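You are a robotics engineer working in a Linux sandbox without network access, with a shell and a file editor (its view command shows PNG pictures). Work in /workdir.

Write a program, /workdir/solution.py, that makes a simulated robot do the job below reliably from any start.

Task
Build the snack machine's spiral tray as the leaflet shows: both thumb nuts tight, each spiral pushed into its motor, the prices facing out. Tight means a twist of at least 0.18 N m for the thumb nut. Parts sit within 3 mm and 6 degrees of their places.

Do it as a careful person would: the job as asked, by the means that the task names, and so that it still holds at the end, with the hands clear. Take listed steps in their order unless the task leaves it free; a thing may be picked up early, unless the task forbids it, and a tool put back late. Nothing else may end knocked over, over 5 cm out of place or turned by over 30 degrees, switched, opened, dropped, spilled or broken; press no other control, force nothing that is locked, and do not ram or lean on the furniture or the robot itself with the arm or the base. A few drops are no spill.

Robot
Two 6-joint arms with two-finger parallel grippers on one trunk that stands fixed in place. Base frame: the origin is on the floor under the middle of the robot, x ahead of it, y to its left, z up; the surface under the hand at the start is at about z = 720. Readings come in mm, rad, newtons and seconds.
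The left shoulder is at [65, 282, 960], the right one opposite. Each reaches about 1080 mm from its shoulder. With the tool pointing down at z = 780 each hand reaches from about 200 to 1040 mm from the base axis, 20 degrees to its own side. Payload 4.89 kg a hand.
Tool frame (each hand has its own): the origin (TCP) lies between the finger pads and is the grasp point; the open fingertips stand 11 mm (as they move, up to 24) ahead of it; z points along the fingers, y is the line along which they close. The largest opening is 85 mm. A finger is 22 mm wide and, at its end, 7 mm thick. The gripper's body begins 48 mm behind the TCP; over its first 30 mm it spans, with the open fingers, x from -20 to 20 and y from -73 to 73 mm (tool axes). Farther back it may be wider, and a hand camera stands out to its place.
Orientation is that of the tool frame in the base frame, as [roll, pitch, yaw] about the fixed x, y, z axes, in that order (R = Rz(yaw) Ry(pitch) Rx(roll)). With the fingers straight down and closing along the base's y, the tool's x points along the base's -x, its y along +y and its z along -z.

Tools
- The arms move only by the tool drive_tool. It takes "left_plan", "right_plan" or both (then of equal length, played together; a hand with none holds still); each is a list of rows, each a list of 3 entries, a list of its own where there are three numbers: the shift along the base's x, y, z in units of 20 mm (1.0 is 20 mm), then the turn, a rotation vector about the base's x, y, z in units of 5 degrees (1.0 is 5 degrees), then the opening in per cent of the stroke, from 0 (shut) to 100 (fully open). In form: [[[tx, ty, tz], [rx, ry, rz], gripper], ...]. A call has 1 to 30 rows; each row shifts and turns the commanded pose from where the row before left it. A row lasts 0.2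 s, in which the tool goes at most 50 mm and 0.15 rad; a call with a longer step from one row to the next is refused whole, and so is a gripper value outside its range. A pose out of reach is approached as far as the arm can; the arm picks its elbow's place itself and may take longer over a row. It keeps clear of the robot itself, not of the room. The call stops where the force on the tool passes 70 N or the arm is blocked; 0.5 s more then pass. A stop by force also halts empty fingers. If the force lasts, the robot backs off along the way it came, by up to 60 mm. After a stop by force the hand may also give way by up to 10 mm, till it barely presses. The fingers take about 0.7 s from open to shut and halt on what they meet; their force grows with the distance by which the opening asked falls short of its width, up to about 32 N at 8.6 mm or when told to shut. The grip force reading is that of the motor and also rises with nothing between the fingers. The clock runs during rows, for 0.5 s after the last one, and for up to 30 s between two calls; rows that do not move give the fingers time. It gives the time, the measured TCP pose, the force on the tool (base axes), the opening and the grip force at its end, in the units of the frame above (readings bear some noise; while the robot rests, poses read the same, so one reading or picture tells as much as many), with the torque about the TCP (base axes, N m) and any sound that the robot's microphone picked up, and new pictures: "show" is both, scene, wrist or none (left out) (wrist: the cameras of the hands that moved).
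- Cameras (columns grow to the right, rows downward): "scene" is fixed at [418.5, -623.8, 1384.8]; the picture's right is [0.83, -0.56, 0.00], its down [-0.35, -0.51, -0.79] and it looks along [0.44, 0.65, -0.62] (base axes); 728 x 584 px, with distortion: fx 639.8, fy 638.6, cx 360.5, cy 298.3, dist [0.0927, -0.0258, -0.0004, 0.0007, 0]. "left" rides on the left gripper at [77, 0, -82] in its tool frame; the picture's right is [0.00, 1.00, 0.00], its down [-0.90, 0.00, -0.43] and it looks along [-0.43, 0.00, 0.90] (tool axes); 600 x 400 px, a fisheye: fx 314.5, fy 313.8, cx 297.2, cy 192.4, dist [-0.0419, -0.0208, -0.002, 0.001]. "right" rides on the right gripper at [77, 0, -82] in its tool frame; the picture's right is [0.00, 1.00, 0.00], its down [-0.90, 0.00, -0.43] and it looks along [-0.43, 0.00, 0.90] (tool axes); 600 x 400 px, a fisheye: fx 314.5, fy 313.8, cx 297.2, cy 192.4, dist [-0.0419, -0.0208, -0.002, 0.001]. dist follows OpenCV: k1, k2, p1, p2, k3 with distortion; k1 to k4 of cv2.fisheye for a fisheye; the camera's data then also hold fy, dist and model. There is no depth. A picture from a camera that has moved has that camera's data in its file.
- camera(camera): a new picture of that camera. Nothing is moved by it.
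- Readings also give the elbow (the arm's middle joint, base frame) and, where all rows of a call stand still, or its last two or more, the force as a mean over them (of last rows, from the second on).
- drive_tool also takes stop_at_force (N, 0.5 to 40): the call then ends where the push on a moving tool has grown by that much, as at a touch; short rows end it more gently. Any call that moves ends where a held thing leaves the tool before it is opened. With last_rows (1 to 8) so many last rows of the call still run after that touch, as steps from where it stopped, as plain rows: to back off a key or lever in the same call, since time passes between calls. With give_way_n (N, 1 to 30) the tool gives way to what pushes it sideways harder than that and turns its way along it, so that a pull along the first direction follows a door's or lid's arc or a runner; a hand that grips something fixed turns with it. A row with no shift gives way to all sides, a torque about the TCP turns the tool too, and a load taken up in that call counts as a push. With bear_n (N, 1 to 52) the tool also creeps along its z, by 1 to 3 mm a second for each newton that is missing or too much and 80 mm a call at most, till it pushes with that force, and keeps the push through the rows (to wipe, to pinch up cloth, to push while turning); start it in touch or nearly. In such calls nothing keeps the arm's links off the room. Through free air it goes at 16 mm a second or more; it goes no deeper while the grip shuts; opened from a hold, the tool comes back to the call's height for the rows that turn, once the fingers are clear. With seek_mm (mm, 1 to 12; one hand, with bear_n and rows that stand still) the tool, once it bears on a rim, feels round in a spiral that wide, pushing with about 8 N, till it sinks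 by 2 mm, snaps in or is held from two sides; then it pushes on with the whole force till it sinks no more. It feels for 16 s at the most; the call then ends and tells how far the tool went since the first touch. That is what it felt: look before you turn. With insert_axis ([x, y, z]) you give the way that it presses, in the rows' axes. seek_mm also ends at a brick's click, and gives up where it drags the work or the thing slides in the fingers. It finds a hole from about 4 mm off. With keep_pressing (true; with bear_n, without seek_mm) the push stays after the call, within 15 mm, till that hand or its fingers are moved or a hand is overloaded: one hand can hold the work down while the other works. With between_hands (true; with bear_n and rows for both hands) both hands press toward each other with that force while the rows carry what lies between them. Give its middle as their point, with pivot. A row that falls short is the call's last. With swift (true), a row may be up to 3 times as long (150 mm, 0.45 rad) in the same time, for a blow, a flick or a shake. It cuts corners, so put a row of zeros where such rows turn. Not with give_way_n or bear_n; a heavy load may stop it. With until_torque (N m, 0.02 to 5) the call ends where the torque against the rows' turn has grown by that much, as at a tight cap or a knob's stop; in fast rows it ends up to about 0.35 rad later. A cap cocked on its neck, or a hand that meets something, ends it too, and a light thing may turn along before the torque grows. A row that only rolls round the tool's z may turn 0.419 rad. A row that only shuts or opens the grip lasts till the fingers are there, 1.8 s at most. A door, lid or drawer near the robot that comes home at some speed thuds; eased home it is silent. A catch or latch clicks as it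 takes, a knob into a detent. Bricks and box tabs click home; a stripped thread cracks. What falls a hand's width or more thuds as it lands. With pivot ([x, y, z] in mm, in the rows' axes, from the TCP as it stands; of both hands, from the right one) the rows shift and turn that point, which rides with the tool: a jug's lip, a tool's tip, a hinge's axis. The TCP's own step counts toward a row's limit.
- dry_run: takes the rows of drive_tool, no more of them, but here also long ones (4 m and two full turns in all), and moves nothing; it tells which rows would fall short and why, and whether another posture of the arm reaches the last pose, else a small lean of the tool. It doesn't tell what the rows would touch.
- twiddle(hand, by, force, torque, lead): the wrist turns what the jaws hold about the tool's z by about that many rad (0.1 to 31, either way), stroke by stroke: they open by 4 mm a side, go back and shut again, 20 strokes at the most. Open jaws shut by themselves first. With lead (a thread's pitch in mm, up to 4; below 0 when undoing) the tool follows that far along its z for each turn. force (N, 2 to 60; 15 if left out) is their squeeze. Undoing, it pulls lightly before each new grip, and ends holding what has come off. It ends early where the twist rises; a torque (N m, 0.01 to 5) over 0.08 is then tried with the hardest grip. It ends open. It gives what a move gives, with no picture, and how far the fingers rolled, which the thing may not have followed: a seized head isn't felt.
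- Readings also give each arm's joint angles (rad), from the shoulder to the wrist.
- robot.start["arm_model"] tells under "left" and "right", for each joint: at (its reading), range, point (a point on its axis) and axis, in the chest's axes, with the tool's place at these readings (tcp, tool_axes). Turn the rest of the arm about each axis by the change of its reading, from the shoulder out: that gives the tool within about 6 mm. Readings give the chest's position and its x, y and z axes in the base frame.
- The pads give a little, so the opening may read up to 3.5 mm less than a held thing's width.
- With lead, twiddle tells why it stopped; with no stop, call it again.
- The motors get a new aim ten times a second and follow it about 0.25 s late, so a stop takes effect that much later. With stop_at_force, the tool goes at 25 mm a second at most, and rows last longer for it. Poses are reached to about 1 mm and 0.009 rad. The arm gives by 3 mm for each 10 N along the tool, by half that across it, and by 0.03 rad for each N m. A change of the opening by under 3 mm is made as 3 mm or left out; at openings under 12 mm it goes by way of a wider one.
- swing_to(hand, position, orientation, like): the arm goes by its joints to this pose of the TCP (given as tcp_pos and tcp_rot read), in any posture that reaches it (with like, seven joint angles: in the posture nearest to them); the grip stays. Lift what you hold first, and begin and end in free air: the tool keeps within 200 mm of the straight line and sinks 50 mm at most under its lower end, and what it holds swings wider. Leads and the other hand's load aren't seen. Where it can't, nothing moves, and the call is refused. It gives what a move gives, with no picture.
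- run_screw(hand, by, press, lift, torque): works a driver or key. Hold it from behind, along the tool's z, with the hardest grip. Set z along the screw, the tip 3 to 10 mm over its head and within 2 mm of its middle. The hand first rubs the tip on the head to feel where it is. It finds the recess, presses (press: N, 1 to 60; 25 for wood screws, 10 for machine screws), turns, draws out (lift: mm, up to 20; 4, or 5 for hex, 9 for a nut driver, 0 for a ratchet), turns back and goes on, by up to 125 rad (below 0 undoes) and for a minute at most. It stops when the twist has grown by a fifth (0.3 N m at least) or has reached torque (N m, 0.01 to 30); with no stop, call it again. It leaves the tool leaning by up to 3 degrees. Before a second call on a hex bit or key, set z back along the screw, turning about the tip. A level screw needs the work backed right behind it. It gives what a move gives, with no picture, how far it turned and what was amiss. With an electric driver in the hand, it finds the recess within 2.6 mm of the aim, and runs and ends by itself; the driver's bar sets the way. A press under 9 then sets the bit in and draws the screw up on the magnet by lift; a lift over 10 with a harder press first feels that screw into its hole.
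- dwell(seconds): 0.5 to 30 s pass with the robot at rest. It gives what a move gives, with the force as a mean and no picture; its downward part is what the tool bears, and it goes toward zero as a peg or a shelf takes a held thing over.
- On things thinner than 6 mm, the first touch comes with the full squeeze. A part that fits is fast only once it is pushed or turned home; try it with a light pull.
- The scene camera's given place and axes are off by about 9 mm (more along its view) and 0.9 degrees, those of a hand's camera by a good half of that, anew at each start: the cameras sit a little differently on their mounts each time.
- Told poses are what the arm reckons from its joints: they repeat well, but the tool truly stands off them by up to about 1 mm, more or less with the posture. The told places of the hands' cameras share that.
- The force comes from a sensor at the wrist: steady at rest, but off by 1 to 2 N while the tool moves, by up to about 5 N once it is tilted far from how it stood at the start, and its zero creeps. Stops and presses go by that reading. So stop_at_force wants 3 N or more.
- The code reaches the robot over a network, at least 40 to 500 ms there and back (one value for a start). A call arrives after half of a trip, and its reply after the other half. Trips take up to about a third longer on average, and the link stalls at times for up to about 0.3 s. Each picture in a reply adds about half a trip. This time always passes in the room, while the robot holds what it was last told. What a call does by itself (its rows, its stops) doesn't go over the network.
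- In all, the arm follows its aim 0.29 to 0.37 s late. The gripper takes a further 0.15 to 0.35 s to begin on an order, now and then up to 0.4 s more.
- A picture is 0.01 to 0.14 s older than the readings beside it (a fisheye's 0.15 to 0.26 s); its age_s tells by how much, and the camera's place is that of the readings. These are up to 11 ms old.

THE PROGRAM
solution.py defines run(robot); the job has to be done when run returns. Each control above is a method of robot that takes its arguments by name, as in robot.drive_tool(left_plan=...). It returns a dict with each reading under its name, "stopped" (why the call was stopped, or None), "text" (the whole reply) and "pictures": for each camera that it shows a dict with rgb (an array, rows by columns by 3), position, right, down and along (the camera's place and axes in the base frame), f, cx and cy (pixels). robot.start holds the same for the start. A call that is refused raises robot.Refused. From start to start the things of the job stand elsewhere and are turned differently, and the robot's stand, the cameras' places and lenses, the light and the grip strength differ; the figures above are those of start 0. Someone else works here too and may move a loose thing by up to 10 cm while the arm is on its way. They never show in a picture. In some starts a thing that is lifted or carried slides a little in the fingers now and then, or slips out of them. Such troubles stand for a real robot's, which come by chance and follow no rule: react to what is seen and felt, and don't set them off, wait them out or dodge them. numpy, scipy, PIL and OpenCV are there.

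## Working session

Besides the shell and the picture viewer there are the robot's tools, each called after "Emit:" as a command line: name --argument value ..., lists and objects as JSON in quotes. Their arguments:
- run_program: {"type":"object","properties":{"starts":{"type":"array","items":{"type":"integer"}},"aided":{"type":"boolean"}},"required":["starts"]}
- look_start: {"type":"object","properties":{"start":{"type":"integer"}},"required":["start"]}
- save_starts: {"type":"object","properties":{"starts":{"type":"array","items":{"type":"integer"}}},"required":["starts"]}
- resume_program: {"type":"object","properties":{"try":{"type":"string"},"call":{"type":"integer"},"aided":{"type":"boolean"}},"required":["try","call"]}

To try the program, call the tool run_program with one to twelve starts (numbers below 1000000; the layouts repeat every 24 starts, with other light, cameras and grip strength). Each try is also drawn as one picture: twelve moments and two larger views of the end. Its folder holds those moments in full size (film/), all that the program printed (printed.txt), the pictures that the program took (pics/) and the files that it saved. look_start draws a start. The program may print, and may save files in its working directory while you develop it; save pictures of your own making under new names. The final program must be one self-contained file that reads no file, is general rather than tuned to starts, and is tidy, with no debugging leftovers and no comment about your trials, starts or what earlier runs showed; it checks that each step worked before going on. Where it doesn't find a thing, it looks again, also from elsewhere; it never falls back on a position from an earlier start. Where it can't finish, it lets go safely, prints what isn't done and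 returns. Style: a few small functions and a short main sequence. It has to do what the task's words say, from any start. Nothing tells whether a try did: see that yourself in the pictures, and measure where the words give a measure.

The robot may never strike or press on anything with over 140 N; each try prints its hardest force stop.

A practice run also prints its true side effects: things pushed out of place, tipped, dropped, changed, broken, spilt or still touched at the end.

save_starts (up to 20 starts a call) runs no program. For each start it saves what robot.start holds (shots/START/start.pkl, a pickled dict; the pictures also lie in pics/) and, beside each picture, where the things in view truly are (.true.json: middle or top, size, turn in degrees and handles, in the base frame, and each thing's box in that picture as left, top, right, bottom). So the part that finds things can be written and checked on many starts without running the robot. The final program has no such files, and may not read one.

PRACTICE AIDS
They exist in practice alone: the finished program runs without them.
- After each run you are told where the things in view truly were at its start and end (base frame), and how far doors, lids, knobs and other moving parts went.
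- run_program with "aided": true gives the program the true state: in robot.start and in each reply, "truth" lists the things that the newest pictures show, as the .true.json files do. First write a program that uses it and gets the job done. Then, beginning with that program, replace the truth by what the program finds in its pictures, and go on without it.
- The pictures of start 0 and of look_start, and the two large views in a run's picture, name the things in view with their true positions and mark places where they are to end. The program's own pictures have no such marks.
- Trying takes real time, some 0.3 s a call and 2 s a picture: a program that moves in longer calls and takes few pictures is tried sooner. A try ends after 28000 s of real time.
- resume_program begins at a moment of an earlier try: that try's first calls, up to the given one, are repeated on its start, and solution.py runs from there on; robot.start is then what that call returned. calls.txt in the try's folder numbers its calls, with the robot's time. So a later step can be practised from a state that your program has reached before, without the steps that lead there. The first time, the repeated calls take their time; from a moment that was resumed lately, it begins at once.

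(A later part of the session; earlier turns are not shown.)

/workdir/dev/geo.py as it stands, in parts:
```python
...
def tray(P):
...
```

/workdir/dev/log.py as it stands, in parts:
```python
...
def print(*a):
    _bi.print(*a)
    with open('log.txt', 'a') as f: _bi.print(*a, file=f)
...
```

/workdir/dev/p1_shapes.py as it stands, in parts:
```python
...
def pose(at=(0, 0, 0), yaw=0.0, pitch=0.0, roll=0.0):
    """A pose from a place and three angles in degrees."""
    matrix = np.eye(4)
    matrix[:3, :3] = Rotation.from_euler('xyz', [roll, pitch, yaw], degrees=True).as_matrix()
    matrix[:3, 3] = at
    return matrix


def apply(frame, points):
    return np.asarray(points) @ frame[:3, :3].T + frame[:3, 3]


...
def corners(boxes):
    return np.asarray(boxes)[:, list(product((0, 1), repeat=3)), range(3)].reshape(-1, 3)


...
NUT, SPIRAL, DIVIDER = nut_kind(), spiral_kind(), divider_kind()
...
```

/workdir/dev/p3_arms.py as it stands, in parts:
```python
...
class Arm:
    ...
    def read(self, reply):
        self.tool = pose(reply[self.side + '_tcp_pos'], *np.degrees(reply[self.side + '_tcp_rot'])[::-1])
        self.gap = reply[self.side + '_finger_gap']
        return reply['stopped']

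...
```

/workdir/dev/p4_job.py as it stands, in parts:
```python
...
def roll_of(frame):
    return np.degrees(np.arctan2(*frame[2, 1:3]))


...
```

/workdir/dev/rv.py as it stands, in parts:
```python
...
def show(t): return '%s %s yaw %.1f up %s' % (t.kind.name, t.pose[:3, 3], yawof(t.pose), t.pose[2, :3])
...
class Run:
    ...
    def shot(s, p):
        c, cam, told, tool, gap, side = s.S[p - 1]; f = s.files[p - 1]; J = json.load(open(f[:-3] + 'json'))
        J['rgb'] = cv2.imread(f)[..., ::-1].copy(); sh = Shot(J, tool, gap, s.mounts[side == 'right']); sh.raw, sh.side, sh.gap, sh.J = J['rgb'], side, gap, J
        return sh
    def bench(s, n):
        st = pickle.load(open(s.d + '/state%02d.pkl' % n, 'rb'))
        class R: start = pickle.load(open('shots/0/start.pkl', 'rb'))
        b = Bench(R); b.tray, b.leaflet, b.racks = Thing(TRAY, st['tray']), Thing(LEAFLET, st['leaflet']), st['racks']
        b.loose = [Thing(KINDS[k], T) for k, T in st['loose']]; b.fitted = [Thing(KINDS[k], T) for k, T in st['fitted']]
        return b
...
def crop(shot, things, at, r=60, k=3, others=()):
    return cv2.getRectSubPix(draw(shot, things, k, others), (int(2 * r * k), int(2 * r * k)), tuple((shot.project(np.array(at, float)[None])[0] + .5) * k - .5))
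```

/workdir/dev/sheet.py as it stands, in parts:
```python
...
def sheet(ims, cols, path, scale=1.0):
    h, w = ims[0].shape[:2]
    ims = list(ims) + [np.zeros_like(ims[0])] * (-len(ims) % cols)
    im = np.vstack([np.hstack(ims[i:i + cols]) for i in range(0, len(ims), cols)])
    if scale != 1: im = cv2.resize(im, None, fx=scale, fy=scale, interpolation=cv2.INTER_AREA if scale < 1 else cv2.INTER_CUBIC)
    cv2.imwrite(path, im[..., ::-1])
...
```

```bash
cd /workdir && ls runs/030_start98 && grep -n "" runs/030_start98/log.txt | sed -n '/c12[5-9]/,$p' | cut -c1-220 | head -70; cat dev/rv.py; cat dev/resume.sh; cat dev/log.py
```

```text
calls.txt
film
film.png
log.txt
pics
printed.txt
shots.pkl
solution.py
state00.pkl
state01.pkl
state02.pkl
state03.pkl
state04.pkl
state05.pkl
state06.pkl
state07.pkl
state08.pkl
state09.pkl
state10.pkl
state11.pkl
state12.pkl
state13.pkl
62: 271 c128 p38 settle [1057.8 -163.4  804.9] err [ 0.2  0.1  0.3  0.1 -0.1  0.1] 
63: 274 c129 p38 feel [  0.   -0.  -32.3] left -0.1 F [-1.1  1.5 -0.8] M [-20. -24. -19.] gap 55.2 
64: 276 c131 p38 jaws gap 46.0 F [-1.1  1.1 -1.1] 
65: 282 c134 p39 sight mot 0.54 [-0.  -0.5 -0.  -0.   0.   0. ]; mot 0.65 [-1.  -0.5 -0.1  0.  -3.5 -0. ]; mot 0.65 [-0.9 -0.5 -0.2 -0.  -3.5  0. ]; tra 0.48 [-0.   0.   1.7 -0.1 -0.   0. ]; tra 0.63 [-2.2  1.2  1.7 -0. 
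66: 284 c136 p40 sight mot 0.51 [ 0.  -0.5  0.   0.  -0.   0. ]; mot 0.65 [-1.1 -0.5 -0.3 -0.  -3.6  0. ]; mot 0.64 [-1.1 -0.5 -0.3 -0.  -3.6  0. ]; tra 0.53 [ 0.   0.   1.4 -0.1 -0.   0. ]; tra 0.66 [ 1.8  0.3  1.3 -0. 
67: 291 c141 p40 settle [643.8  16.8 790.2] err [ 0.7 -0.2  0.2  0.1 -0.1  0.1] 
68: 293 c142 p40 feel [ -0.   -0.  -16.2] left 4.9 F [-1.1 -0.3  1.8] M [-2. -9.  9.] gap 46.0 
69: 304 c148 p42 tray tra 0.74 [-0. -0. -0. -0.  0. -0.]; tra 0.77 [-0.1 -0.4  0.3 -0.1 -0.  -0. ]; tra 0.77 [-0.1 -0.4  0.3 -0.1 -0.  -0. ] tray[708.3 121.7 720.3] y-5.9 up1.00
70: 304 c148 p42 examine (motor[653.5  14.9 753.7] y174.3 up1.00, 0.71) moved [ 1.5 -0.1 -0.8  0.  -0.1  0.2]
71: 304 c148 p42 plan hop 1.0 left w28 goal[95.  37.5 34. ] y0 tilt 0 at [ 0.   0.  25.5] 
72: 316 c151 p43 motor above 0.50 [ 1.  -0.4  0.  -0.   0.  -0.5]
73: 322 c156 p43 settle [654.4  14.5 811.2] err [ 0.   0.3  0.3  0.3  0.2 -0.3] 
74: 325 c157 p43 feel [  0.1  -0.  -32.3] left -0.5 F [-0.2  0.1  0. ] M [-2. -3.  0.] gap 36.3 
75: 327 c159 p43 jaws gap 27.9 F [-0.7  0.6  1.1] 
76: 337 c163 p44 sight mot 0.48 [-0.  0. -0.  0.  0. -0.]; mot 0.66 [ 0.7  0.   3.1  0.   1.4 -0. ]; ..22..; mot 0.76 [ 4.8  0.  -4.6  0.1  9.1 -0. ]; tra 0.60 [ 0.  -0.  -1.1  0.   0.1 -0. ]; tra 0.76 [ 0.8 -1.   0.1 -0
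77: 339 c165 p45 sight mot 0.48 [ 0.   0.2  0.   0.   0.  -0. ]; mot 0.71 [ 1.   0.3  2.7  0.1  1.5 -0. ]; ..22..; mot 0.74 [ 5.1  0.2 -4.8  0.   9.2  0. ]; tra 0.74 [-0.  -0.   0.3 -0.  -0.   0. ]; tra 0.75 [-0.2  0.   
78: 341 c166 p45 settle [807.7 150.2 807.2] err [-0.3 -0.1  0.5  0.2  0.1 -0. ] 
79: 344 c167 p45 feel [ -0.   -0.  -29.5] left 6.4 F [0.2 0.5 1.3] M [-1. -2.  0.] gap 27.9 
80: 361 c174 p47 tray tra 0.63 [-0.  -0.  -0.2 -0.1 -0.  -0. ]; tra 0.64 [ 0.1 -0.3 -0.2 -0.   0.  -0.1]; tra 0.65 [ 0.1 -0.3 -0.2 -0.   0.  -0.1] tray[709.  120.5 719.8] y-6.0 up1.00
81: 361 c174 p47 examine (motor[807.1 148.5 753. ] y-5.9 up1.00, 0.66) moved [-0.4  0.6 -0.7  0.  -0.   0.1]
82: 361 c174 p47 === install motor [ 95.  -37.5  34. ]
83: 375 c179 p49 examine (motor[ 844.4 -324.3  747.8] y-8.1 up1.00, 0.69) moved [ 0.1  0.4  0.1 -0.  -0.  -0.5]
84: 375 c179 p49 plan hop 0.9 right w28 goal[ 95.  -37.5  34. ] y0 tilt 0 at [ 0.  -0.  25.5] 
85: 379 c181 p50 motor above 0.67 [-0.   0.1  0.   0.   0.   0.3]
86: 381 c182 p50 settle [ 844.2 -324.2  805.3] err [-0.1 -0.1  0.2  0.3 -0.2  0.2] 
87: 383 c183 p50 feel [  0.1  -0.  -32.2] left -0.4 F [ 0.  -0.2 -1. ] M [ 3. -2.  2.] gap 36.7 
88: 386 c185 p50 jaws gap 27.9 F [ 0.5  0.2 -1. ] 
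89: 391 c188 p51 sight mot 0.64 [ 0.   0.4  0.  -0.  -0.  -0. ]; mot 0.73 [ 0.4  0.4 -0.6 -0.  -1.1 -0. ]; mot 0.73 [ 0.4  0.4 -0.6 -0.  -1.1 -0. ]; tra 0.60 [-0.   0.   1.8 -0.1 -0.  -0. ]; tra 0.75 [-1.1  1.1  0.6 -0.1
90: 393 c190 p52 sight mot 0.68 [ 0.   0.3  0.  -0.  -0.   0. ]; mot 0.75 [-0.   0.4 -0.5 -0.  -1.2  0. ]; mot 0.75 [ 0.1  0.4 -0.5 -0.  -1.1  0. ]; tra 0.70 [-0.   0.   1.1 -0.1 -0.1  0. ]; tra 0.74 [-0.2  0.4  0.8 -0.1
91: 400 c195 p52 settle [798.7  75.2 803.1] err [-0.3 -0.3 -0.3  0.1 -0.1  0. ] 
92: 404 c196 p52 feel [ -0.   -0.  -28.7] left 5.0 F [ 0.2 -0.1 -0.2] M [-2. -3.  3.] gap 27.9 
93: 417 c202 p54 tray tra 0.61 [-0.  -0.  -0.1 -0.1  0.  -0. ]; tra 0.66 [ 0.  -0.6  0.2 -0.1  0.  -0.1]; tra 0.67 [ 0.2 -0.6  0.3 -0.   0.  -0.1] tray[707.8 121.4 720.2] y-5.9 up1.00
94: 417 c202 p54 examine (motor[798.3  74.7 753.7] y-5.4 up1.00, 0.62) moved [-0.1  0.4 -0.5 -0.  -0.1  0.5]
95: 417 c202 p54 === install motor [  95.  -112.5   34. ]
96: 429 c207 p56 examine (motor[ 938.2 -304.6  747.8] y-132.7 up1.00, 0.72) moved [ 0.3  0.1  0.2  0.  -0.1  0.3]
97: 429 c207 p56 plan hop 0.9 right w28 goal[  95.  -112.5   34. ] y0 tilt 0 at [ 0.   0.  25.5] 
98: 434 c209 p57 motor above 0.66 [-0.   0.3  0.  -0.  -0.   0. ]
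99: 441 c214 p57 settle [ 938.1 -304.3  805.2] err [ 0.2 -0.3 -0.3 -0.1 -0.1  0.1] 
100: 443 c215 p57 feel [  0.    0.  -31.7] left -0.3 F [-0.5 -0.4 -1.1] M [ 7. -7.  1.] gap 36.7 
101: 446 c217 p57 jaws gap 27.9 F [ 0.4 -0.6 -1.1] 
102: 453 c220 p58 sight mot 0.64 [ 0.   0.2 -0.   0.   0.   0. ]; mot 0.75 [ 1.3  0.2 -1.   0.  -1.1  0. ]; mot 0.73 [ 0.7  0.3 -0.7  0.   0.8  0. ]; tra 0.73 [ 0.   0.   0.3 -0.  -0.  -0. ]; tra 0.74 [ 0.3  0.2  0.3 -0.
103: 455 c222 p59 sight mot 0.61 [ 0.1  0.1  0.   0.   0.  -0. ]; mot 0.74 [ 1.5  0.1 -0.7  0.  -0.9 -0. ]; mot 0.70 [ 1.4  0.2 -0.7  0.   3.8 -0.1]; tra 0.72 [ 0.   0.   0.6 -0.  -0.   0. ]; tra 0.72 [-0.1  0.2  0.5 -0.
104: 462 c227 p59 settle [791.    0.5 802.6] err [ 0.1 -0.4  0.3  0.4  0.1 -0.1] 
105: 466 c228 p59 feel [ -0.   -0.  -29.3] left 5.3 F [ 0.4  0.4 -0.6] M [ 4. -2.  2.] gap 27.9 
106: 482 c235 p61 tray tra 0.64 [ 0.  -0.  -0.   0.1 -0.  -0. ]; tra 0.66 [ 0.9 -0.5  0.8  0.1 -0.  -0. ]; tra 0.65 [ 0.7 -0.4  0.6  0.1 -0.  -0.1] tray[708.8 121.3 720.8] y-6.0 up1.00
107: 482 c235 p61 examine (motor[791.   -0.7 754.2] y-6.0 up1.00, 0.63) moved [-0.7 -0.2 -0.5  0.  -0.  -0. ]
108: 482 c235 p61 === install bar [95.  0. 68.]
109: 496 c239 p63 tray tra 0.59 [-0.   0.   0.1 -0.1  0.1  0. ]; tra 0.67 [-0.7  0.1  0.2 -0.1 -0.   0. ]; tra 0.66 [-0.8  0.1  0.2 -0.1 -0.   0. ] tray[708.1 121.4 720.2] y-5.9 up1.00
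110: 496 c239 p63 examine (bar[715.1 121.9 732.5] y-4.7 up1.00, 0.57) moved [ 7.3  0.3  0.4 -0.   0.   1.3]
111: 496 c239 p63 plan hop 1.1 left w30 goal[95.  0. 68.] y0 tilt 0 at [-0.  -0.  19.8] 
112: 506 c242 p64 bar above 0.69 [ 1.  -0.7  0.   0.  -0.   0. ]
113: 509 c244 p64 settle [716.2 121.1 767.9] err [-0.2 -0.   0.1 -0.1  0.   0.1] 
114: 511 c245 p64 feel [ -0.    0.  -15.6] left 0.1 F [0.2 0.2 0.3] M [-5.  3.  1.] gap 39.2 
115: 513 c247 p64 jaws gap 29.9 F [-1.   0.3  0.3] 
116: 518 c250 p65 sight bar 0.71 [ 0.  -0.1 -0.  -0.   0.   0.1]; bar 0.71 [ 0.1 -0.1 -0.2 -0.   0.1  0.1]; bar 0.70 [ 0.1 -0.1 -0.  -0.   0.2  0.1]; tra 0.61 [ 0.  -0.  -0.9 -0.  -0.   0. ]; tra 0.71 [ 0.8 -1.  -0.2 -0.
117: 520 c252 p66 sight bar 0.75 [ 0.   0.3 -0.   0.   0.   0.1]; bar 0.74 [ 0.2  0.3 -0.3  0.  -0.1  0.1]; bar 0.74 [ 0.2  0.3 -0.2  0.  -0.   0.1]; tra 0.69 [ 0.  -0.  -0.4 -0.  -0.   0. ]; tra 0.69 [ 1.6  0.1  0.7  0.
118: 524 c255 p66 settle [804.7 110.3 842.6] err [-0.2 -0.2  0.3  0.   0.2 -0.1] 
119: 529 c256 p66 feel [ -0.   -0.  -40.3] left 6.1 F [ 0.1  0.1 -1.5] M [-5.  2. -1.] gap 29.9 
120: 540 c262 p68 tray tra 0.45 [-0.  -0.   0.9  0.  -0.1  0. ]; tra 0.67 [-1.7  0.3 -0.2 -0.  -0.   0.1]; tra 0.63 [-1.7  0.3 -0.2 -0.  -0.   0.1] tray[708.7 120.8 719.8] y-5.9 up1.00
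121: 540 c262 p68 examine (bar[804.3 110.7 788.3] y-5.9 up1.00, 0.69) moved [ 1.1 -0.3  0.5 -0.  -0.  -0. ]
122: 540 c262 p68 === install nut [95.  75.  87.5]
123: 555 c267 p70 examine (nut[ 798.6 -161.1  728.5] y-0.0 up1.00, 0.58) moved [ 0.1  0.4  0.4 -0.  -0.  -0. ]
124: 555 c267 p70 plan hop 1.1 left w28 goal[95.  75.  87.5] y45 tilt 15 at [-3.1  3.1 22. ] 
125: 564 c270 p71 nut above 0.65 [ 0.2 -0.7 -0.   0.   0.   0. ]
126: 569 c273 p71 settle [ 795.7 -158.6  767.5] err [ 0.1  0.2 -0.   0.2 -0.1  0.1] 
127: 570 c274 p71 feel [  0.   0. -17.] left 0.4 F [ 0.1 -0.5  0.5] M [5. 2. 1.] gap 36.7 
128: 573 c276 p71 jaws gap 27.3 F [ 0.1 -0.3  0.9] 
129: 578 c279 p72 sight nut 0.64 [ 0.1 -0.3  0.   0.   0.  -0. ]; nut 0.74 [ 0.6 -0.3 -0.3  0.   2.7 -0. ]; ..7..; tra 0.60 [0.  0.  0.5 0.  0.1 0. ]; tra 0.58 [ 0.1 -0.   0.3  0.   0.1  0. ]; tra 0.59 [ 0.1 -0.   0.3  0
130: 583 c281 p73 sight nut 0.36 [ 0.3 -0.4  0.  -0.  -0.   0. ]; nut 0.73 [ 2.4 -0.3 -1.6  0.   2.  -0. ]; ..23..; tra 0.54 [ 0.   0.   1.2 -0.   0.2  0. ]; tra 0.52 [ 0.7 -0.3  0.5  0.   0.1  0.2]; tra 0.54 [ 0.7 -0.1 
131: 590 c285 p73 settle [809.  186.2 845.6] err [ 0.  -0.2  0.3  0.1  0.  -0.2] 
import sys, glob, pickle, json, time, os, copy
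sys.path.insert(0, 'dev')
exec(''.join(open('dev/%s.py' % f).read() for f in ('p1_shapes', 'p2_vision', 'p3_arms', 'p4_job')))
from sheet import sheet
np.set_printoptions(precision=2, suppress=True, linewidth=170)
KINDS = {k.name: k for k in [TRAY, LEAFLET, MOTOR, BAR, NUT, SPIRAL, DIVIDER, *TAGS.values()]}
def yawof(T): return np.degrees(np.arctan2(T[1, 0], T[0, 0]))
def show(t): return '%s %s yaw %.1f up %s' % (t.kind.name, t.pose[:3, 3], yawof(t.pose), t.pose[2, :3])
def deg(o): return o * [1, 1, 1, 57.3, 57.3, 57.3]
class Run:
    def __init__(s, d):
        s.d = d if '/' in d else glob.glob('runs/' + d + '*')[0]; s.S = pickle.load(open(s.d + '/shots.pkl', 'rb'))
        s.files = sorted((f for f in glob.glob(s.d + '/pics/*.png') if not os.path.basename(f).startswith('000') and 'scene' not in f), key=lambda f: int(os.path.basename(f).split('_')[0]))[-len(s.S):]
        s.states = sorted(glob.glob(s.d + '/state*.pkl')); s.mounts = pickle.load(open(s.states[-1], 'rb'))['mounts']
    def shot(s, p):
        c, cam, told, tool, gap, side = s.S[p - 1]; f = s.files[p - 1]; J = json.load(open(f[:-3] + 'json'))
        J['rgb'] = cv2.imread(f)[..., ::-1].copy(); sh = Shot(J, tool, gap, s.mounts[side == 'right']); sh.raw, sh.side, sh.gap, sh.J = J['rgb'], side, gap, J
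        return sh
    def bench(s, n):
        st = pickle.load(open(s.d + '/state%02d.pkl' % n, 'rb'))
        class R: start = pickle.load(open('shots/0/start.pkl', 'rb'))
        b = Bench(R); b.tray, b.leaflet, b.racks = Thing(TRAY, st['tray']), Thing(LEAFLET, st['leaflet']), st['racks']
        b.loose = [Thing(KINDS[k], T) for k, T in st['loose']]; b.fitted = [Thing(KINDS[k], T) for k, T in st['fitted']]
        return b
def draw(shot, things, k=1.5, others=()):
    im = cv2.resize(shot.raw, None, fx=k, fy=k, interpolation=cv2.INTER_CUBIC)
    for t in things:
        e = t.kind.edges; P = shot.shows(t, e[:, :3], e[:, 6:12], [o for o in things + list(others) if o is not t])[1]
        for q in (shot.project(P) + .5) * k - .5: cv2.circle(im, tuple(np.round(q * 16).astype(int)), 12, (255, 0, 255), -1, cv2.LINE_AA, 4)
    return im
def crop(shot, things, at, r=60, k=3, others=()):
    return cv2.getRectSubPix(draw(shot, things, k, others), (int(2 * r * k), int(2 * r * k)), tuple((shot.project(np.array(at, float)[None])[0] + .5) * k - .5))
#!/bin/bash
# usage: dev/resume.sh runs/016_start0 05 [extra files] -> builds solution.py that goes on from that state; prints the call number
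cd /workdir; python - "$1" "$2" <<'P'
import sys, pickle, base64
st = pickle.load(open('%s/state%s.pkl' % tuple(sys.argv[1:3]), 'rb'))
if '016_start0' in sys.argv[1]: st['calls'] -= 2
open('/tmp/resume.py', 'w').write('''
import base64 as _b
_ST = _pickle.loads(_b.b64decode(%r))
_state['calls'] = _ST['calls'] - 2
def prepare(b):
    K = {k.name: k for k in PARTS}
    b.tray, b.leaflet, b.racks = Thing(TRAY, _ST['tray']), Thing(LEAFLET, _ST['leaflet']), _ST['racks']
    b.loose = [Thing(K[k], T) for k, T in _ST['loose']]; b.fitted = [Thing(K[k], T) for k, T in _ST['fitted']]
    for a, m in zip(b.arms, _ST['mounts']): a.mount = m
''' % base64.b64encode(pickle.dumps(st)))
print('call', st['calls'])
P
shift; shift; dev/build.sh /tmp/resume.py "$@"


# ---- dev logging
import time as _time, pickle as _pickle, traceback as _tb
np.set_printoptions(precision=1, suppress=True, linewidth=200)
_state = dict(t=0.0, calls=-2, pics=0)
def _yaw(T): return round(float(np.degrees(np.arctan2(T[1, 0], T[0, 0]))), 1)
def _d(o): return o * [1, 1, 1, 57.3, 57.3, 57.3]
def _s(v):
    if isinstance(v, Thing): return '%s%s y%.1f up%.2f' % (v.kind.name, v.pose[:3, 3], _yaw(v.pose), v.pose[2, 2]) + (' r%.0f' % roll_of(v.pose) if v.kind is SPIRAL else '')
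    if isinstance(v, Kind): return v.name
    if isinstance(v, Hop): return 'hop %.1f %s' % (v.cost, v.arm and '%s w%d goal%s y%d' % (v.arm.side, v.width, v.goal[:3, 3], _yaw(v.goal)))
    if isinstance(v, np.ndarray) and v.shape == (4, 4): return str(v[:3, 3])
    if isinstance(v, float): return '%.2f' % v
    if isinstance(v, (tuple, list)): return '(' + ', '.join(_s(x) for x in v) + ')'
    if isinstance(v, (Bench, Shot, Overview)): return ''
    if isinstance(v, Arm): return v.side[0]
    return str(v)
import builtins as _bi
_LINES = []
def _log(*a):
    with open('log.txt', 'a') as f: _bi.print('%4d c%d p%d' % (_state['t'], _state['calls'], _state['pics']), *a, file=f)
def print(*a):
    _bi.print(*a)
    with open('log.txt', 'a') as f: _bi.print(*a, file=f)
def _wrap(owner, name, text):
    g = globals(); f = getattr(owner, name) if owner else g[name]
    def w(*a, **k):
        t0 = _time.process_time(); r = f(*a, **k); dt = _time.process_time() - t0
        s = text(r, *a, **k)
        if s is not None: _log(name, s, '[%.0fs]' % dt if dt > 3 else '')
        return r
    setattr(owner, name, w) if owner else g.__setitem__(name, w)
def _read(r, arm, reply):
    _state['t'] = reply['time_s']; arm.F = np.array(reply[arm.side + '_contact_force']); arm.M = np.array(reply[arm.side + '_moment']); _state['calls'] += 1
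    x = [l for l in reply['text'].split('\n') if not l.startswith(('left', 'right', 'chest', 'time_s', 'stopped', 'stops so far')) and l.strip()] if _state['t'] else []
    if x or r and 'as much as was asked' not in r: return '%s %s' % ((r or '')[:90], ' | '.join(x)[:200])
def _shoot(r, arm): _state['pics'] += 1; _state['calls'] += 1; _SH.append((_state['calls'], r.camera, r.told, arm.tool, arm.gap, arm.side))
_SH = []
_wrap(Arm, 'read', _read); _wrap(Arm, 'shoot', _shoot)
_wrap(Arm, 'settle', lambda r, a, g: '%s err %s' % (g[:3, 3], _d(offset(g, a.tool))))
_wrap(Arm, 'feel', lambda r, a, s, f, *_, **k: '%s left %.1f F %s M %s gap %.1f' % (s, r, a.F, a.M * 100, a.gap))
_wrap(Arm, 'seek', lambda r, a: '%s F %s' % (a.tool[:3, 3], a.F))
_wrap(Arm, 'jaws', lambda r, a, o: 'gap %.1f F %s' % (a.gap, a.F) if o == 0 else None)
_wrap(None, 'calibrate', lambda r, s, t: '%d shots mount %s res %.2f' % (len(s), _d(offset(UPRIGHT, r[0])), r[2]))
_wrap(Bench, 'survey', lambda r, b, *a: '\n    ' + '\n    '.join(_s(t) for t in b.things() if t not in b.fitted))
_wrap(None, 'shove', lambda r, b, t: _s(t))
_wrap(None, 'in_hand', lambda r, t, h, held, shots, *a: _flush(0) if len(shots) > 1 else None)
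_wrap(None, 'search', lambda r, s, t, *a: _s(r))
_wrap(None, 'put_down', lambda r, b, t, *a: _s(t))
_wrap(None, 'plan', lambda r, b, t, s: _s(r) + (' >> %s at %s' % (_s(r.onward), r.onward.grasp[:3, 3]) if r.onward else '') + (' tilt %.0f at %s' % (np.degrees(np.arccos(-(t.pose @ r.grasp)[2, 2] * .99999)), r.grasp[:3, 3]) if r.arm else ''))
_wrap(None, 'free_shift', lambda r, b: str(r))
_ident, _fit, _judge = identify, fit, judge
import sys as _sys
def identify(*a):
    r = _ident(*a)
    if _sys._getframe(1).f_code.co_name == 'examine': _log('examine', _s(r), 'moved', _d(offset(a[1].pose, r[0].pose)))
    return r
def judge(*a, **k):
    r = _judge(*a, **k)
    if _sys._getframe(1).f_code.co_name in ('pick', 'inspect'): _log(a[1].kind.name, 'above %.2f' % r[1], _d(offset(a[1].pose, r[0].pose)))
    return r
_notes = []
def fit(*a, **k):
    r = _fit(*a, **k); f = _sys._getframe(1); n = f.f_code.co_name
    if n == '<listcomp>': n = f.f_back.f_code.co_name
    if n in ('in_hand', 'track'):
        o = offset(a[1].pose, r[0].pose); ax = k.get('axes', AXES)
        _notes.append('%s %.2f %s' % (a[1].kind.name[:3], r[1], _d(np.r_[o[:3] @ ax, o[3:] @ ax])))
    return r
def _flush(r, *a):
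    s = '; '.join(_notes if len(_notes) < 7 else _notes[:2] + ['..%d..' % len(_notes)] + _notes[-4:]); _notes.clear(); return s
_wrap(None, 'sight', _flush)
_ft = Bench.follow_tray
def _follow(b, shots, held=()):
    try: return _ft(b, shots, held)
    finally:
        if not held: _log('tray', _flush(0), _s(b.tray))
Bench.follow_tray = _follow
_install = install
def install(bench, kind, seat, **k):
    _log('=== install', kind.name, seat[:3, 3])
    _pickle.dump(dict(calls=_state['calls'], mounts=[a.mount for a in bench.arms], racks=bench.racks, tray=bench.tray.pose, leaflet=bench.leaflet.pose,
        loose=[(t.kind.name, t.pose) for t in bench.loose], fitted=[(t.kind.name, t.pose) for t in bench.fitted]), open('state%02d.pkl' % len(bench.fitted), 'wb'))
    return _install(bench, kind, seat, **k)
_run = run
def run(robot):
    try: _run(robot)
    finally: _pickle.dump(_SH, open('shots.pkl', 'wb'))
```

```bash
cd /workdir && awk '/install divider/{f=1} f' runs/030_start98/log.txt | cut -c1-200 | grep -v "^    " | grep -v " tray tra" | head -60; tail -30 runs/030_start98/printed.txt | cut -c1-250
```

```text
1276 c463 p114 === install divider [-12.  75.  32.]
1286 c467 p116 examine (divider[ 636.1 -169.4  753.5] y75.2 up1.00, 0.64) moved [-0.  -0.3 -0.2  0.   0.  -0.1]
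1286 c467 p116 plan hop 2.4 left w4 goal[-12.  75.  32.] y180 tilt 0 at [ 0.  -0.  39.8] 
1294 c470 p117 divider above 0.61 [ 0.4  0.8 -0.  -0.   0.  -0.1]
1301 c475 p117 settle [ 636.3 -169.4  813.4] err [-0.6 -0.1  0.5  0.3 -0.1 -0.1] 
1303 c476 p117 feel [ -0.    0.  -20.5] left -0.4 F [-0.1  0.2  0. ] M [-4. -1.  3.] gap 13.2 
1304 c477 p117 jaws gap 4.0 F [-0.2  0.  -0.3] 
1311 c480 p118 sight div 0.60 [ 0.1 -0.4  0.   0.   0.   0. ]; div 0.65 [ 0.4 -0.5  0.7  0.   0.   0.1]; div 0.60 [ 2.5 -0.5  0.4  0.  -1.3  0. ]; tra 0.73 [-0.   0.   0.2  0.  -0.   0. ]; tra 0.76 [-
1313 c482 p119 sight div 0.55 [ 0.1 -0.1  0.  -0.   0.  -0. ]; div 0.62 [ 0.7  0.  -1.6 -0.1  0.   0. ]; div 0.58 [ 3.2 -0.1 -0.5 -0.   0.6  0. ]; tra 0.79 [ 0.   0.   0.1  0.  -0.  -0. ]; tra 0.80 [ 
1316 c484 p119 settle [705.3 196.8 818.7] err [ 0.1 -0.2 -0.2  0.3  0.1  0.1] 
1320 c485 p119 feel [ -0.   -0.  -32.8] left 10.3 F [-0.4  0.   1.1] M [ 0. -5.  1.] gap 4.0 
1333 c491 p121 examine (divider[704.1 196.9 752.3] y174.2 up1.00, 0.79) moved [-0.5  0.1 -0.1  0.  -0.   0.1]
1333 c491 p121 === install divider [-12.   0.  32.]
1342 c495 p123 examine (divider[ 669.9 -178.1  753.6] y75.2 up1.00, 0.65) moved [ 0.2 -0.6 -0.9 -0.  -0.  -0.1]
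1342 c495 p123 plan hop 2.4 left w4 goal[-12.   0.  32.] y180 tilt 0 at [-0.   0.  35.8] 
1351 c498 p124 divider above 0.62 [ 0.2  0.6  0.  -0.   0.   0.1]
1358 c503 p124 settle [ 669.9 -178.1  809.5] err [ 0.1 -0.3  0.8 -0.1  0.1  0. ] 
1360 c504 p124 feel [  0.   -0.  -20.8] left -0.3 F [-0.1  0.1 -0.1] M [-3. -2.  3.] gap 13.2 
1361 c505 p124 jaws gap 4.0 F [ 0.1 -0.1  0.5] 
1368 c508 p125 sight div 0.59 [ 0.  -0.6  0.   0.   0.  -0.1]; div 0.67 [ 0.3 -0.7  2.5  0.1  0.8 -0.1]; div 0.64 [ 2.3 -0.8  1.8  0.1 -1.9 -0. ]; tra 0.73 [-0.  -0.   0.2 -0.  -0.1 -0. ]; tra 0.78 [-
1370 c510 p126 sight div 0.62 [ 0.  -0.3 -0.  -0.   0.   0. ]; div 0.63 [ 0.2 -0.2 -1.3 -0.   0.4  0. ]; div 0.55 [ 3.1 -0.2 -0.7 -0.   1.2  0. ]; tra 0.76 [0. 0. 0. 0. 0. 0.]; tra 0.83 [ 0.3  0.1  0.
1376 c515 p126 settle [697.1 122.3 814.6] err [ 0.2  0.1  0.1 -0.1 -0.  -0.2] 
1380 c516 p126 feel [ -0.   -0.  -33.1] left 5.4 F [-0.6 -0.2  0.4] M [ 3. -2.  3.] gap 4.0 
1395 c522 p128 examine (divider[696.7 121.9 751.6] y174.0 up1.00, 0.77) moved [-0.1 -0.2 -0.5 -0.  -0.  -0.1]
1395 c522 p128 === install divider [-12. -75.  32.]
1404 c526 p130 examine (divider[ 703.7 -187.1  753.9] y75.3 up1.00, 0.64) moved [ 0.4 -0.4 -0.4 -0.  -0.  -0. ]
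1404 c526 p130 plan hop 2.5 left w4 goal[-12. -75.  32.] y180 tilt 0 at [ 0.   0.  39.8] 
1409 c528 p131 divider above 0.63 [ 0.1  1.1  0.  -0.   0.  -0.2]
1416 c533 p131 settle [ 703.5 -187.1  813.7] err [-0.6 -0.3  0.1 -0.2 -0.  -0.3] 
1418 c534 p131 feel [  0.   -0.  -20.1] left 0.4 F [-0.3 -0.5  0.3] M [ 8. -5.  2.] gap 13.2 
1419 c535 p131 jaws gap 4.0 F [-0.2  0.1  0.1] 
1425 c537 p131 read stopped in row 20 (left hand): the held thing left the tool; the commanded pose is now the heard: thud 
1426 c538 p131 jaws gap 0.0 F [ 0.2 -0.1 -0.2] 
1426 c538 p131 put_down divider[689.   47.5 752.1] y174.1 up1.00 
Trouble: the left arm did not arrive (stopped in row 20 (left hand): the held thing left the tool; the commanded pose is now the measured one).
1478 c571 p146 search (divider[687.7  41.1 744.7] y-5.8 up0.66, 0.73) [13s]
1478 c571 p146 survey 
1478 c571 p146 === install divider [-12. -75.  32.]
1501 c575 p148 examine (divider[688.   41.1 745. ] y-5.8 up0.66, 0.77) moved [ 0.3 -0.6 -0.3  0.  -0.  -0.2]
1501 c575 p148 plan hop inf None [5s]
Trouble: the divider is out of reach.
1557 c606 p163 search (divider[688.2  40.2 743.9] y-5.8 up-0.66, 0.66) [12s]
1557 c606 p163 survey 
1557 c606 p163 === install divider [-12. -75.  32.]
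1578 c610 p165 examine (divider[688.1  40.2 744.1] y-5.8 up-0.66, 0.75) moved [-0.2  0.2  0.2  0.   0.1  0.1]
1578 c610 p165 plan hop inf None [5s]
Trouble: the divider is out of reach.
1635 c641 p180 search (divider[687.4  41.6 745.6] y173.4 up0.65, 0.56) [10s]
1635 c641 p180 survey 
1635 c641 p180 === install divider [-12. -75.  32.]
1653 c645 p182 examine (divider[687.8  41.1 744.5] y174.2 up0.66, 0.77) moved [ 0.4 -0.7 -0.1  0.1 -0.1 -0.1]
1653 c645 p182 plan hop inf None [4s]
Trouble: the divider is out of reach.
1708 c676 p197 search (divider[688.1  40.1 743.8] y-5.8 up-0.66, 0.66) [10s]
1708 c676 p197 survey 
1708 c676 p197 === install divider [-12. -75.  32.]
1726 c680 p199 examine (divider[688.2  40.1 744. ] y-5.8 up-0.66, 0.73) moved [-0.1  0.3  0.6  0.1  0.1 -0. ]
1726 c680 p199 plan hop inf None [4s]
Trouble: the divider is out of reach.
1785 c711 p214 search (divider[687.6  42.2 743.4] y174.2 up0.61, 0.50) [10s]
Trouble: the left arm did not arrive (stopped in row 20 (left hand): the held thing left the tool; the commanded pose is now the measured one).
Trouble: the divider is out of reach.
Trouble: the divider is out of reach.
Trouble: the divider is out of reach.
Trouble: the divider is out of reach.
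Trouble: the divider is out of reach.
Trouble: the divider is out of reach.
Not done: the same step failed again and again. Still to fit: divider, blue tag, purple tag, orange tag, green tag
```

View /workdir/runs/030_start98/film.png

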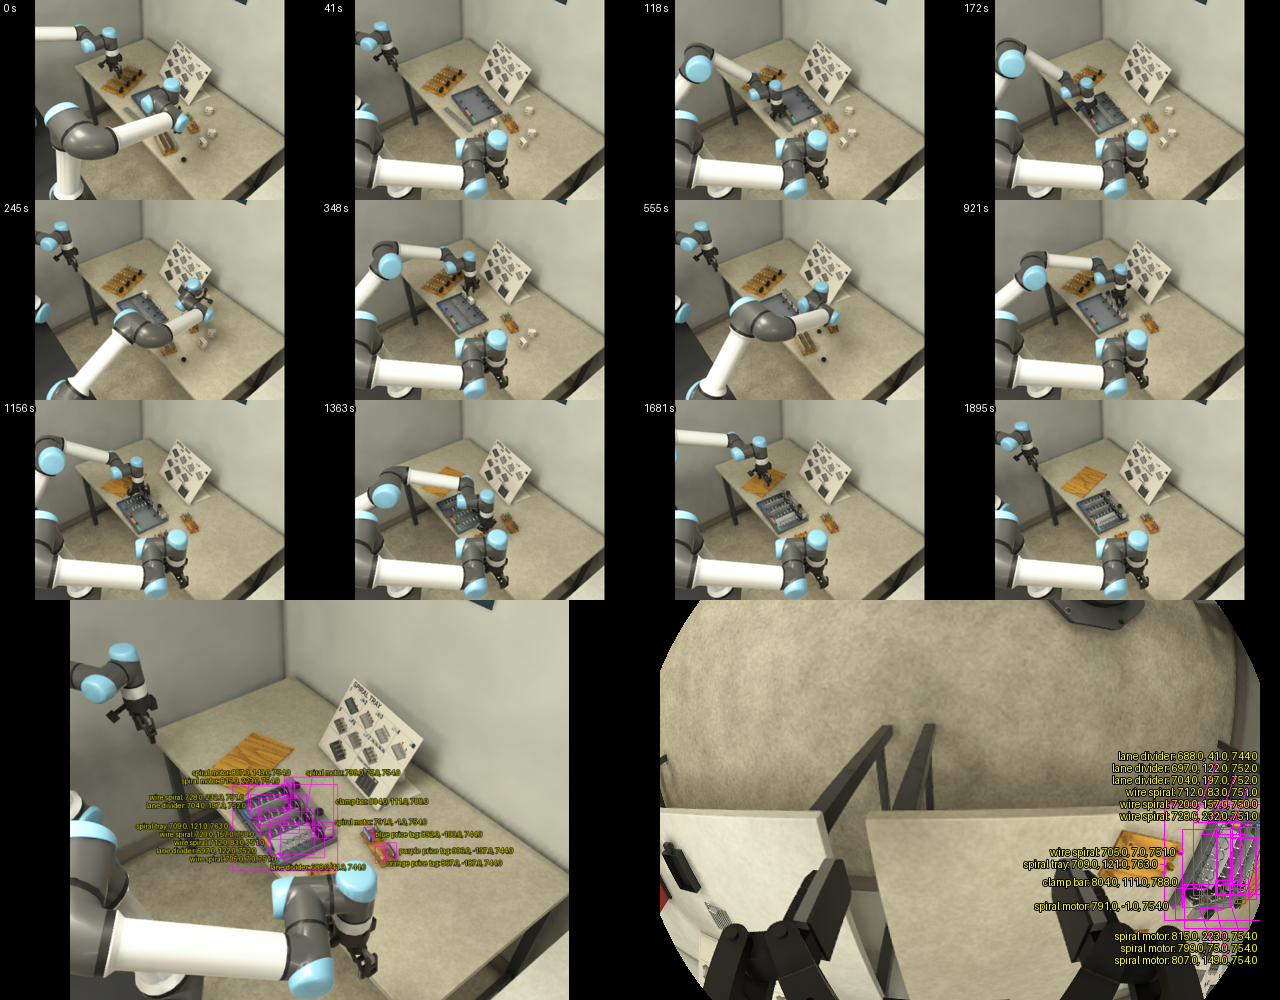

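```bash
cd /workdir && cat > /tmp/v.py <<'E'
exec(open('dev/rv.py').read())
r = Run('030_start98'); b = r.bench(13)
d = [t for t in b.loose if t.kind is DIVIDER][0]
print(show(d)); L = inv(b.tray.pose) @ d.pose; print(L)
print(apply(L, corners(DIVIDER.boxes)))
for t in b.fitted: print(t.kind.name, (inv(b.tray.pose) @ t.pose)[:3,3], roll_of(t.pose))
ims = []
for p in (143,144,145,146,147,148):
    s = r.shot(p); ims.append(crop(s, [], d.pose[:3,3], r=110, k=2.5))
sheet(ims, 3, '/tmp/s.png')
E
python /tmp/v.py; sed -n '/^TRAY\|^DIVIDER\|^SPIRAL\|^TAGS\|def hand_boxes\|def fingertip/,/^$/p' dev/p1_shapes.py | head -120
```

```text
divider [688.27  40.39 743.95] yaw 174.2 up [-0.    0.75  0.66]
[[ -1.    -0.    -0.   -11.64]
 [ -0.    -0.66   0.75 -82.06]
 [ -0.     0.75   0.66  23.24]
 [  0.     0.     0.     1.  ]]
[[  60.48 -100.01    4.77]
 [  60.25  -61.07   39.22]
 [  60.47 -102.67    7.76]
 [  60.25  -63.72   42.22]
 [ -83.52 -100.4     4.27]
 [ -83.75  -61.45   38.72]
 [ -83.53 -103.05    7.26]
 [ -83.75  -64.1    41.72]]
motor [ 95.  112.5  34. ] 0.029287034067217763
motor [95.  37.5 34. ] 0.02928703406721781
motor [ 95.  -37.5  34. ] 0.02928703406721775
motor [  95.  -112.5   34. ] 0.0292870340672177
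bar [95. -0. 68.] 0.029287034067217742
nut [93.83 75.34 81.78] 0.6276082041904667
nut [ 94.37 -74.81  82.15] 0.4886701531241505
spiral [  0.6  111.91  30.6 ] 1.81826350479267
spiral [-0.02 36.35 30.44] -0.280831738547291
spiral [ -0.15 -38.12  30.5 ] -2.4574052233113184
spiral [   0.16 -114.39   30.33] 4.960952604052549
divider [-12.  75.  32.] 0.02928703406721774
divider [-12.  -0.  32.] 0.029287034067217717
TRAY, LEAFLET, MOTOR, BAR = tray_kind(), leaflet_kind(), motor_kind(), bar_kind()
NUT, SPIRAL, DIVIDER = nut_kind(), spiral_kind(), divider_kind()
TAGS = {colour: tag_kind(colour) for colour in LANES}

def fingertip(gap):
    """How far the fingertips stand ahead of the TCP."""
    return np.sqrt(57 ** 2 - (gap / 2 - 6.3) ** 2) - 33

def hand_boxes(gap):
    """The gripper with its camera, in the tool frame. The two pads come first."""
    tip, half = fingertip(gap), gap / 2
    finger = [(11, (half, half + 7), (tip - 37, tip)), (11, (half + 7, half + 13), (tip - 45, tip - 7)),
              (14, (half, half + 33), (tip - 65, tip - 42)), (19, (10, 75), (-100, tip - 65))]
    return np.array([box((-x, x), side * np.array(y), z) for x, y, z in finger for side in (1, -1)] + [
        box((-20, 20), (-30, 30), (-100, -48)), box((-56, 40), (-40, 40), (-200, -86)),
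        box((40, 100), (-20, 20), (-120, -80))])
```

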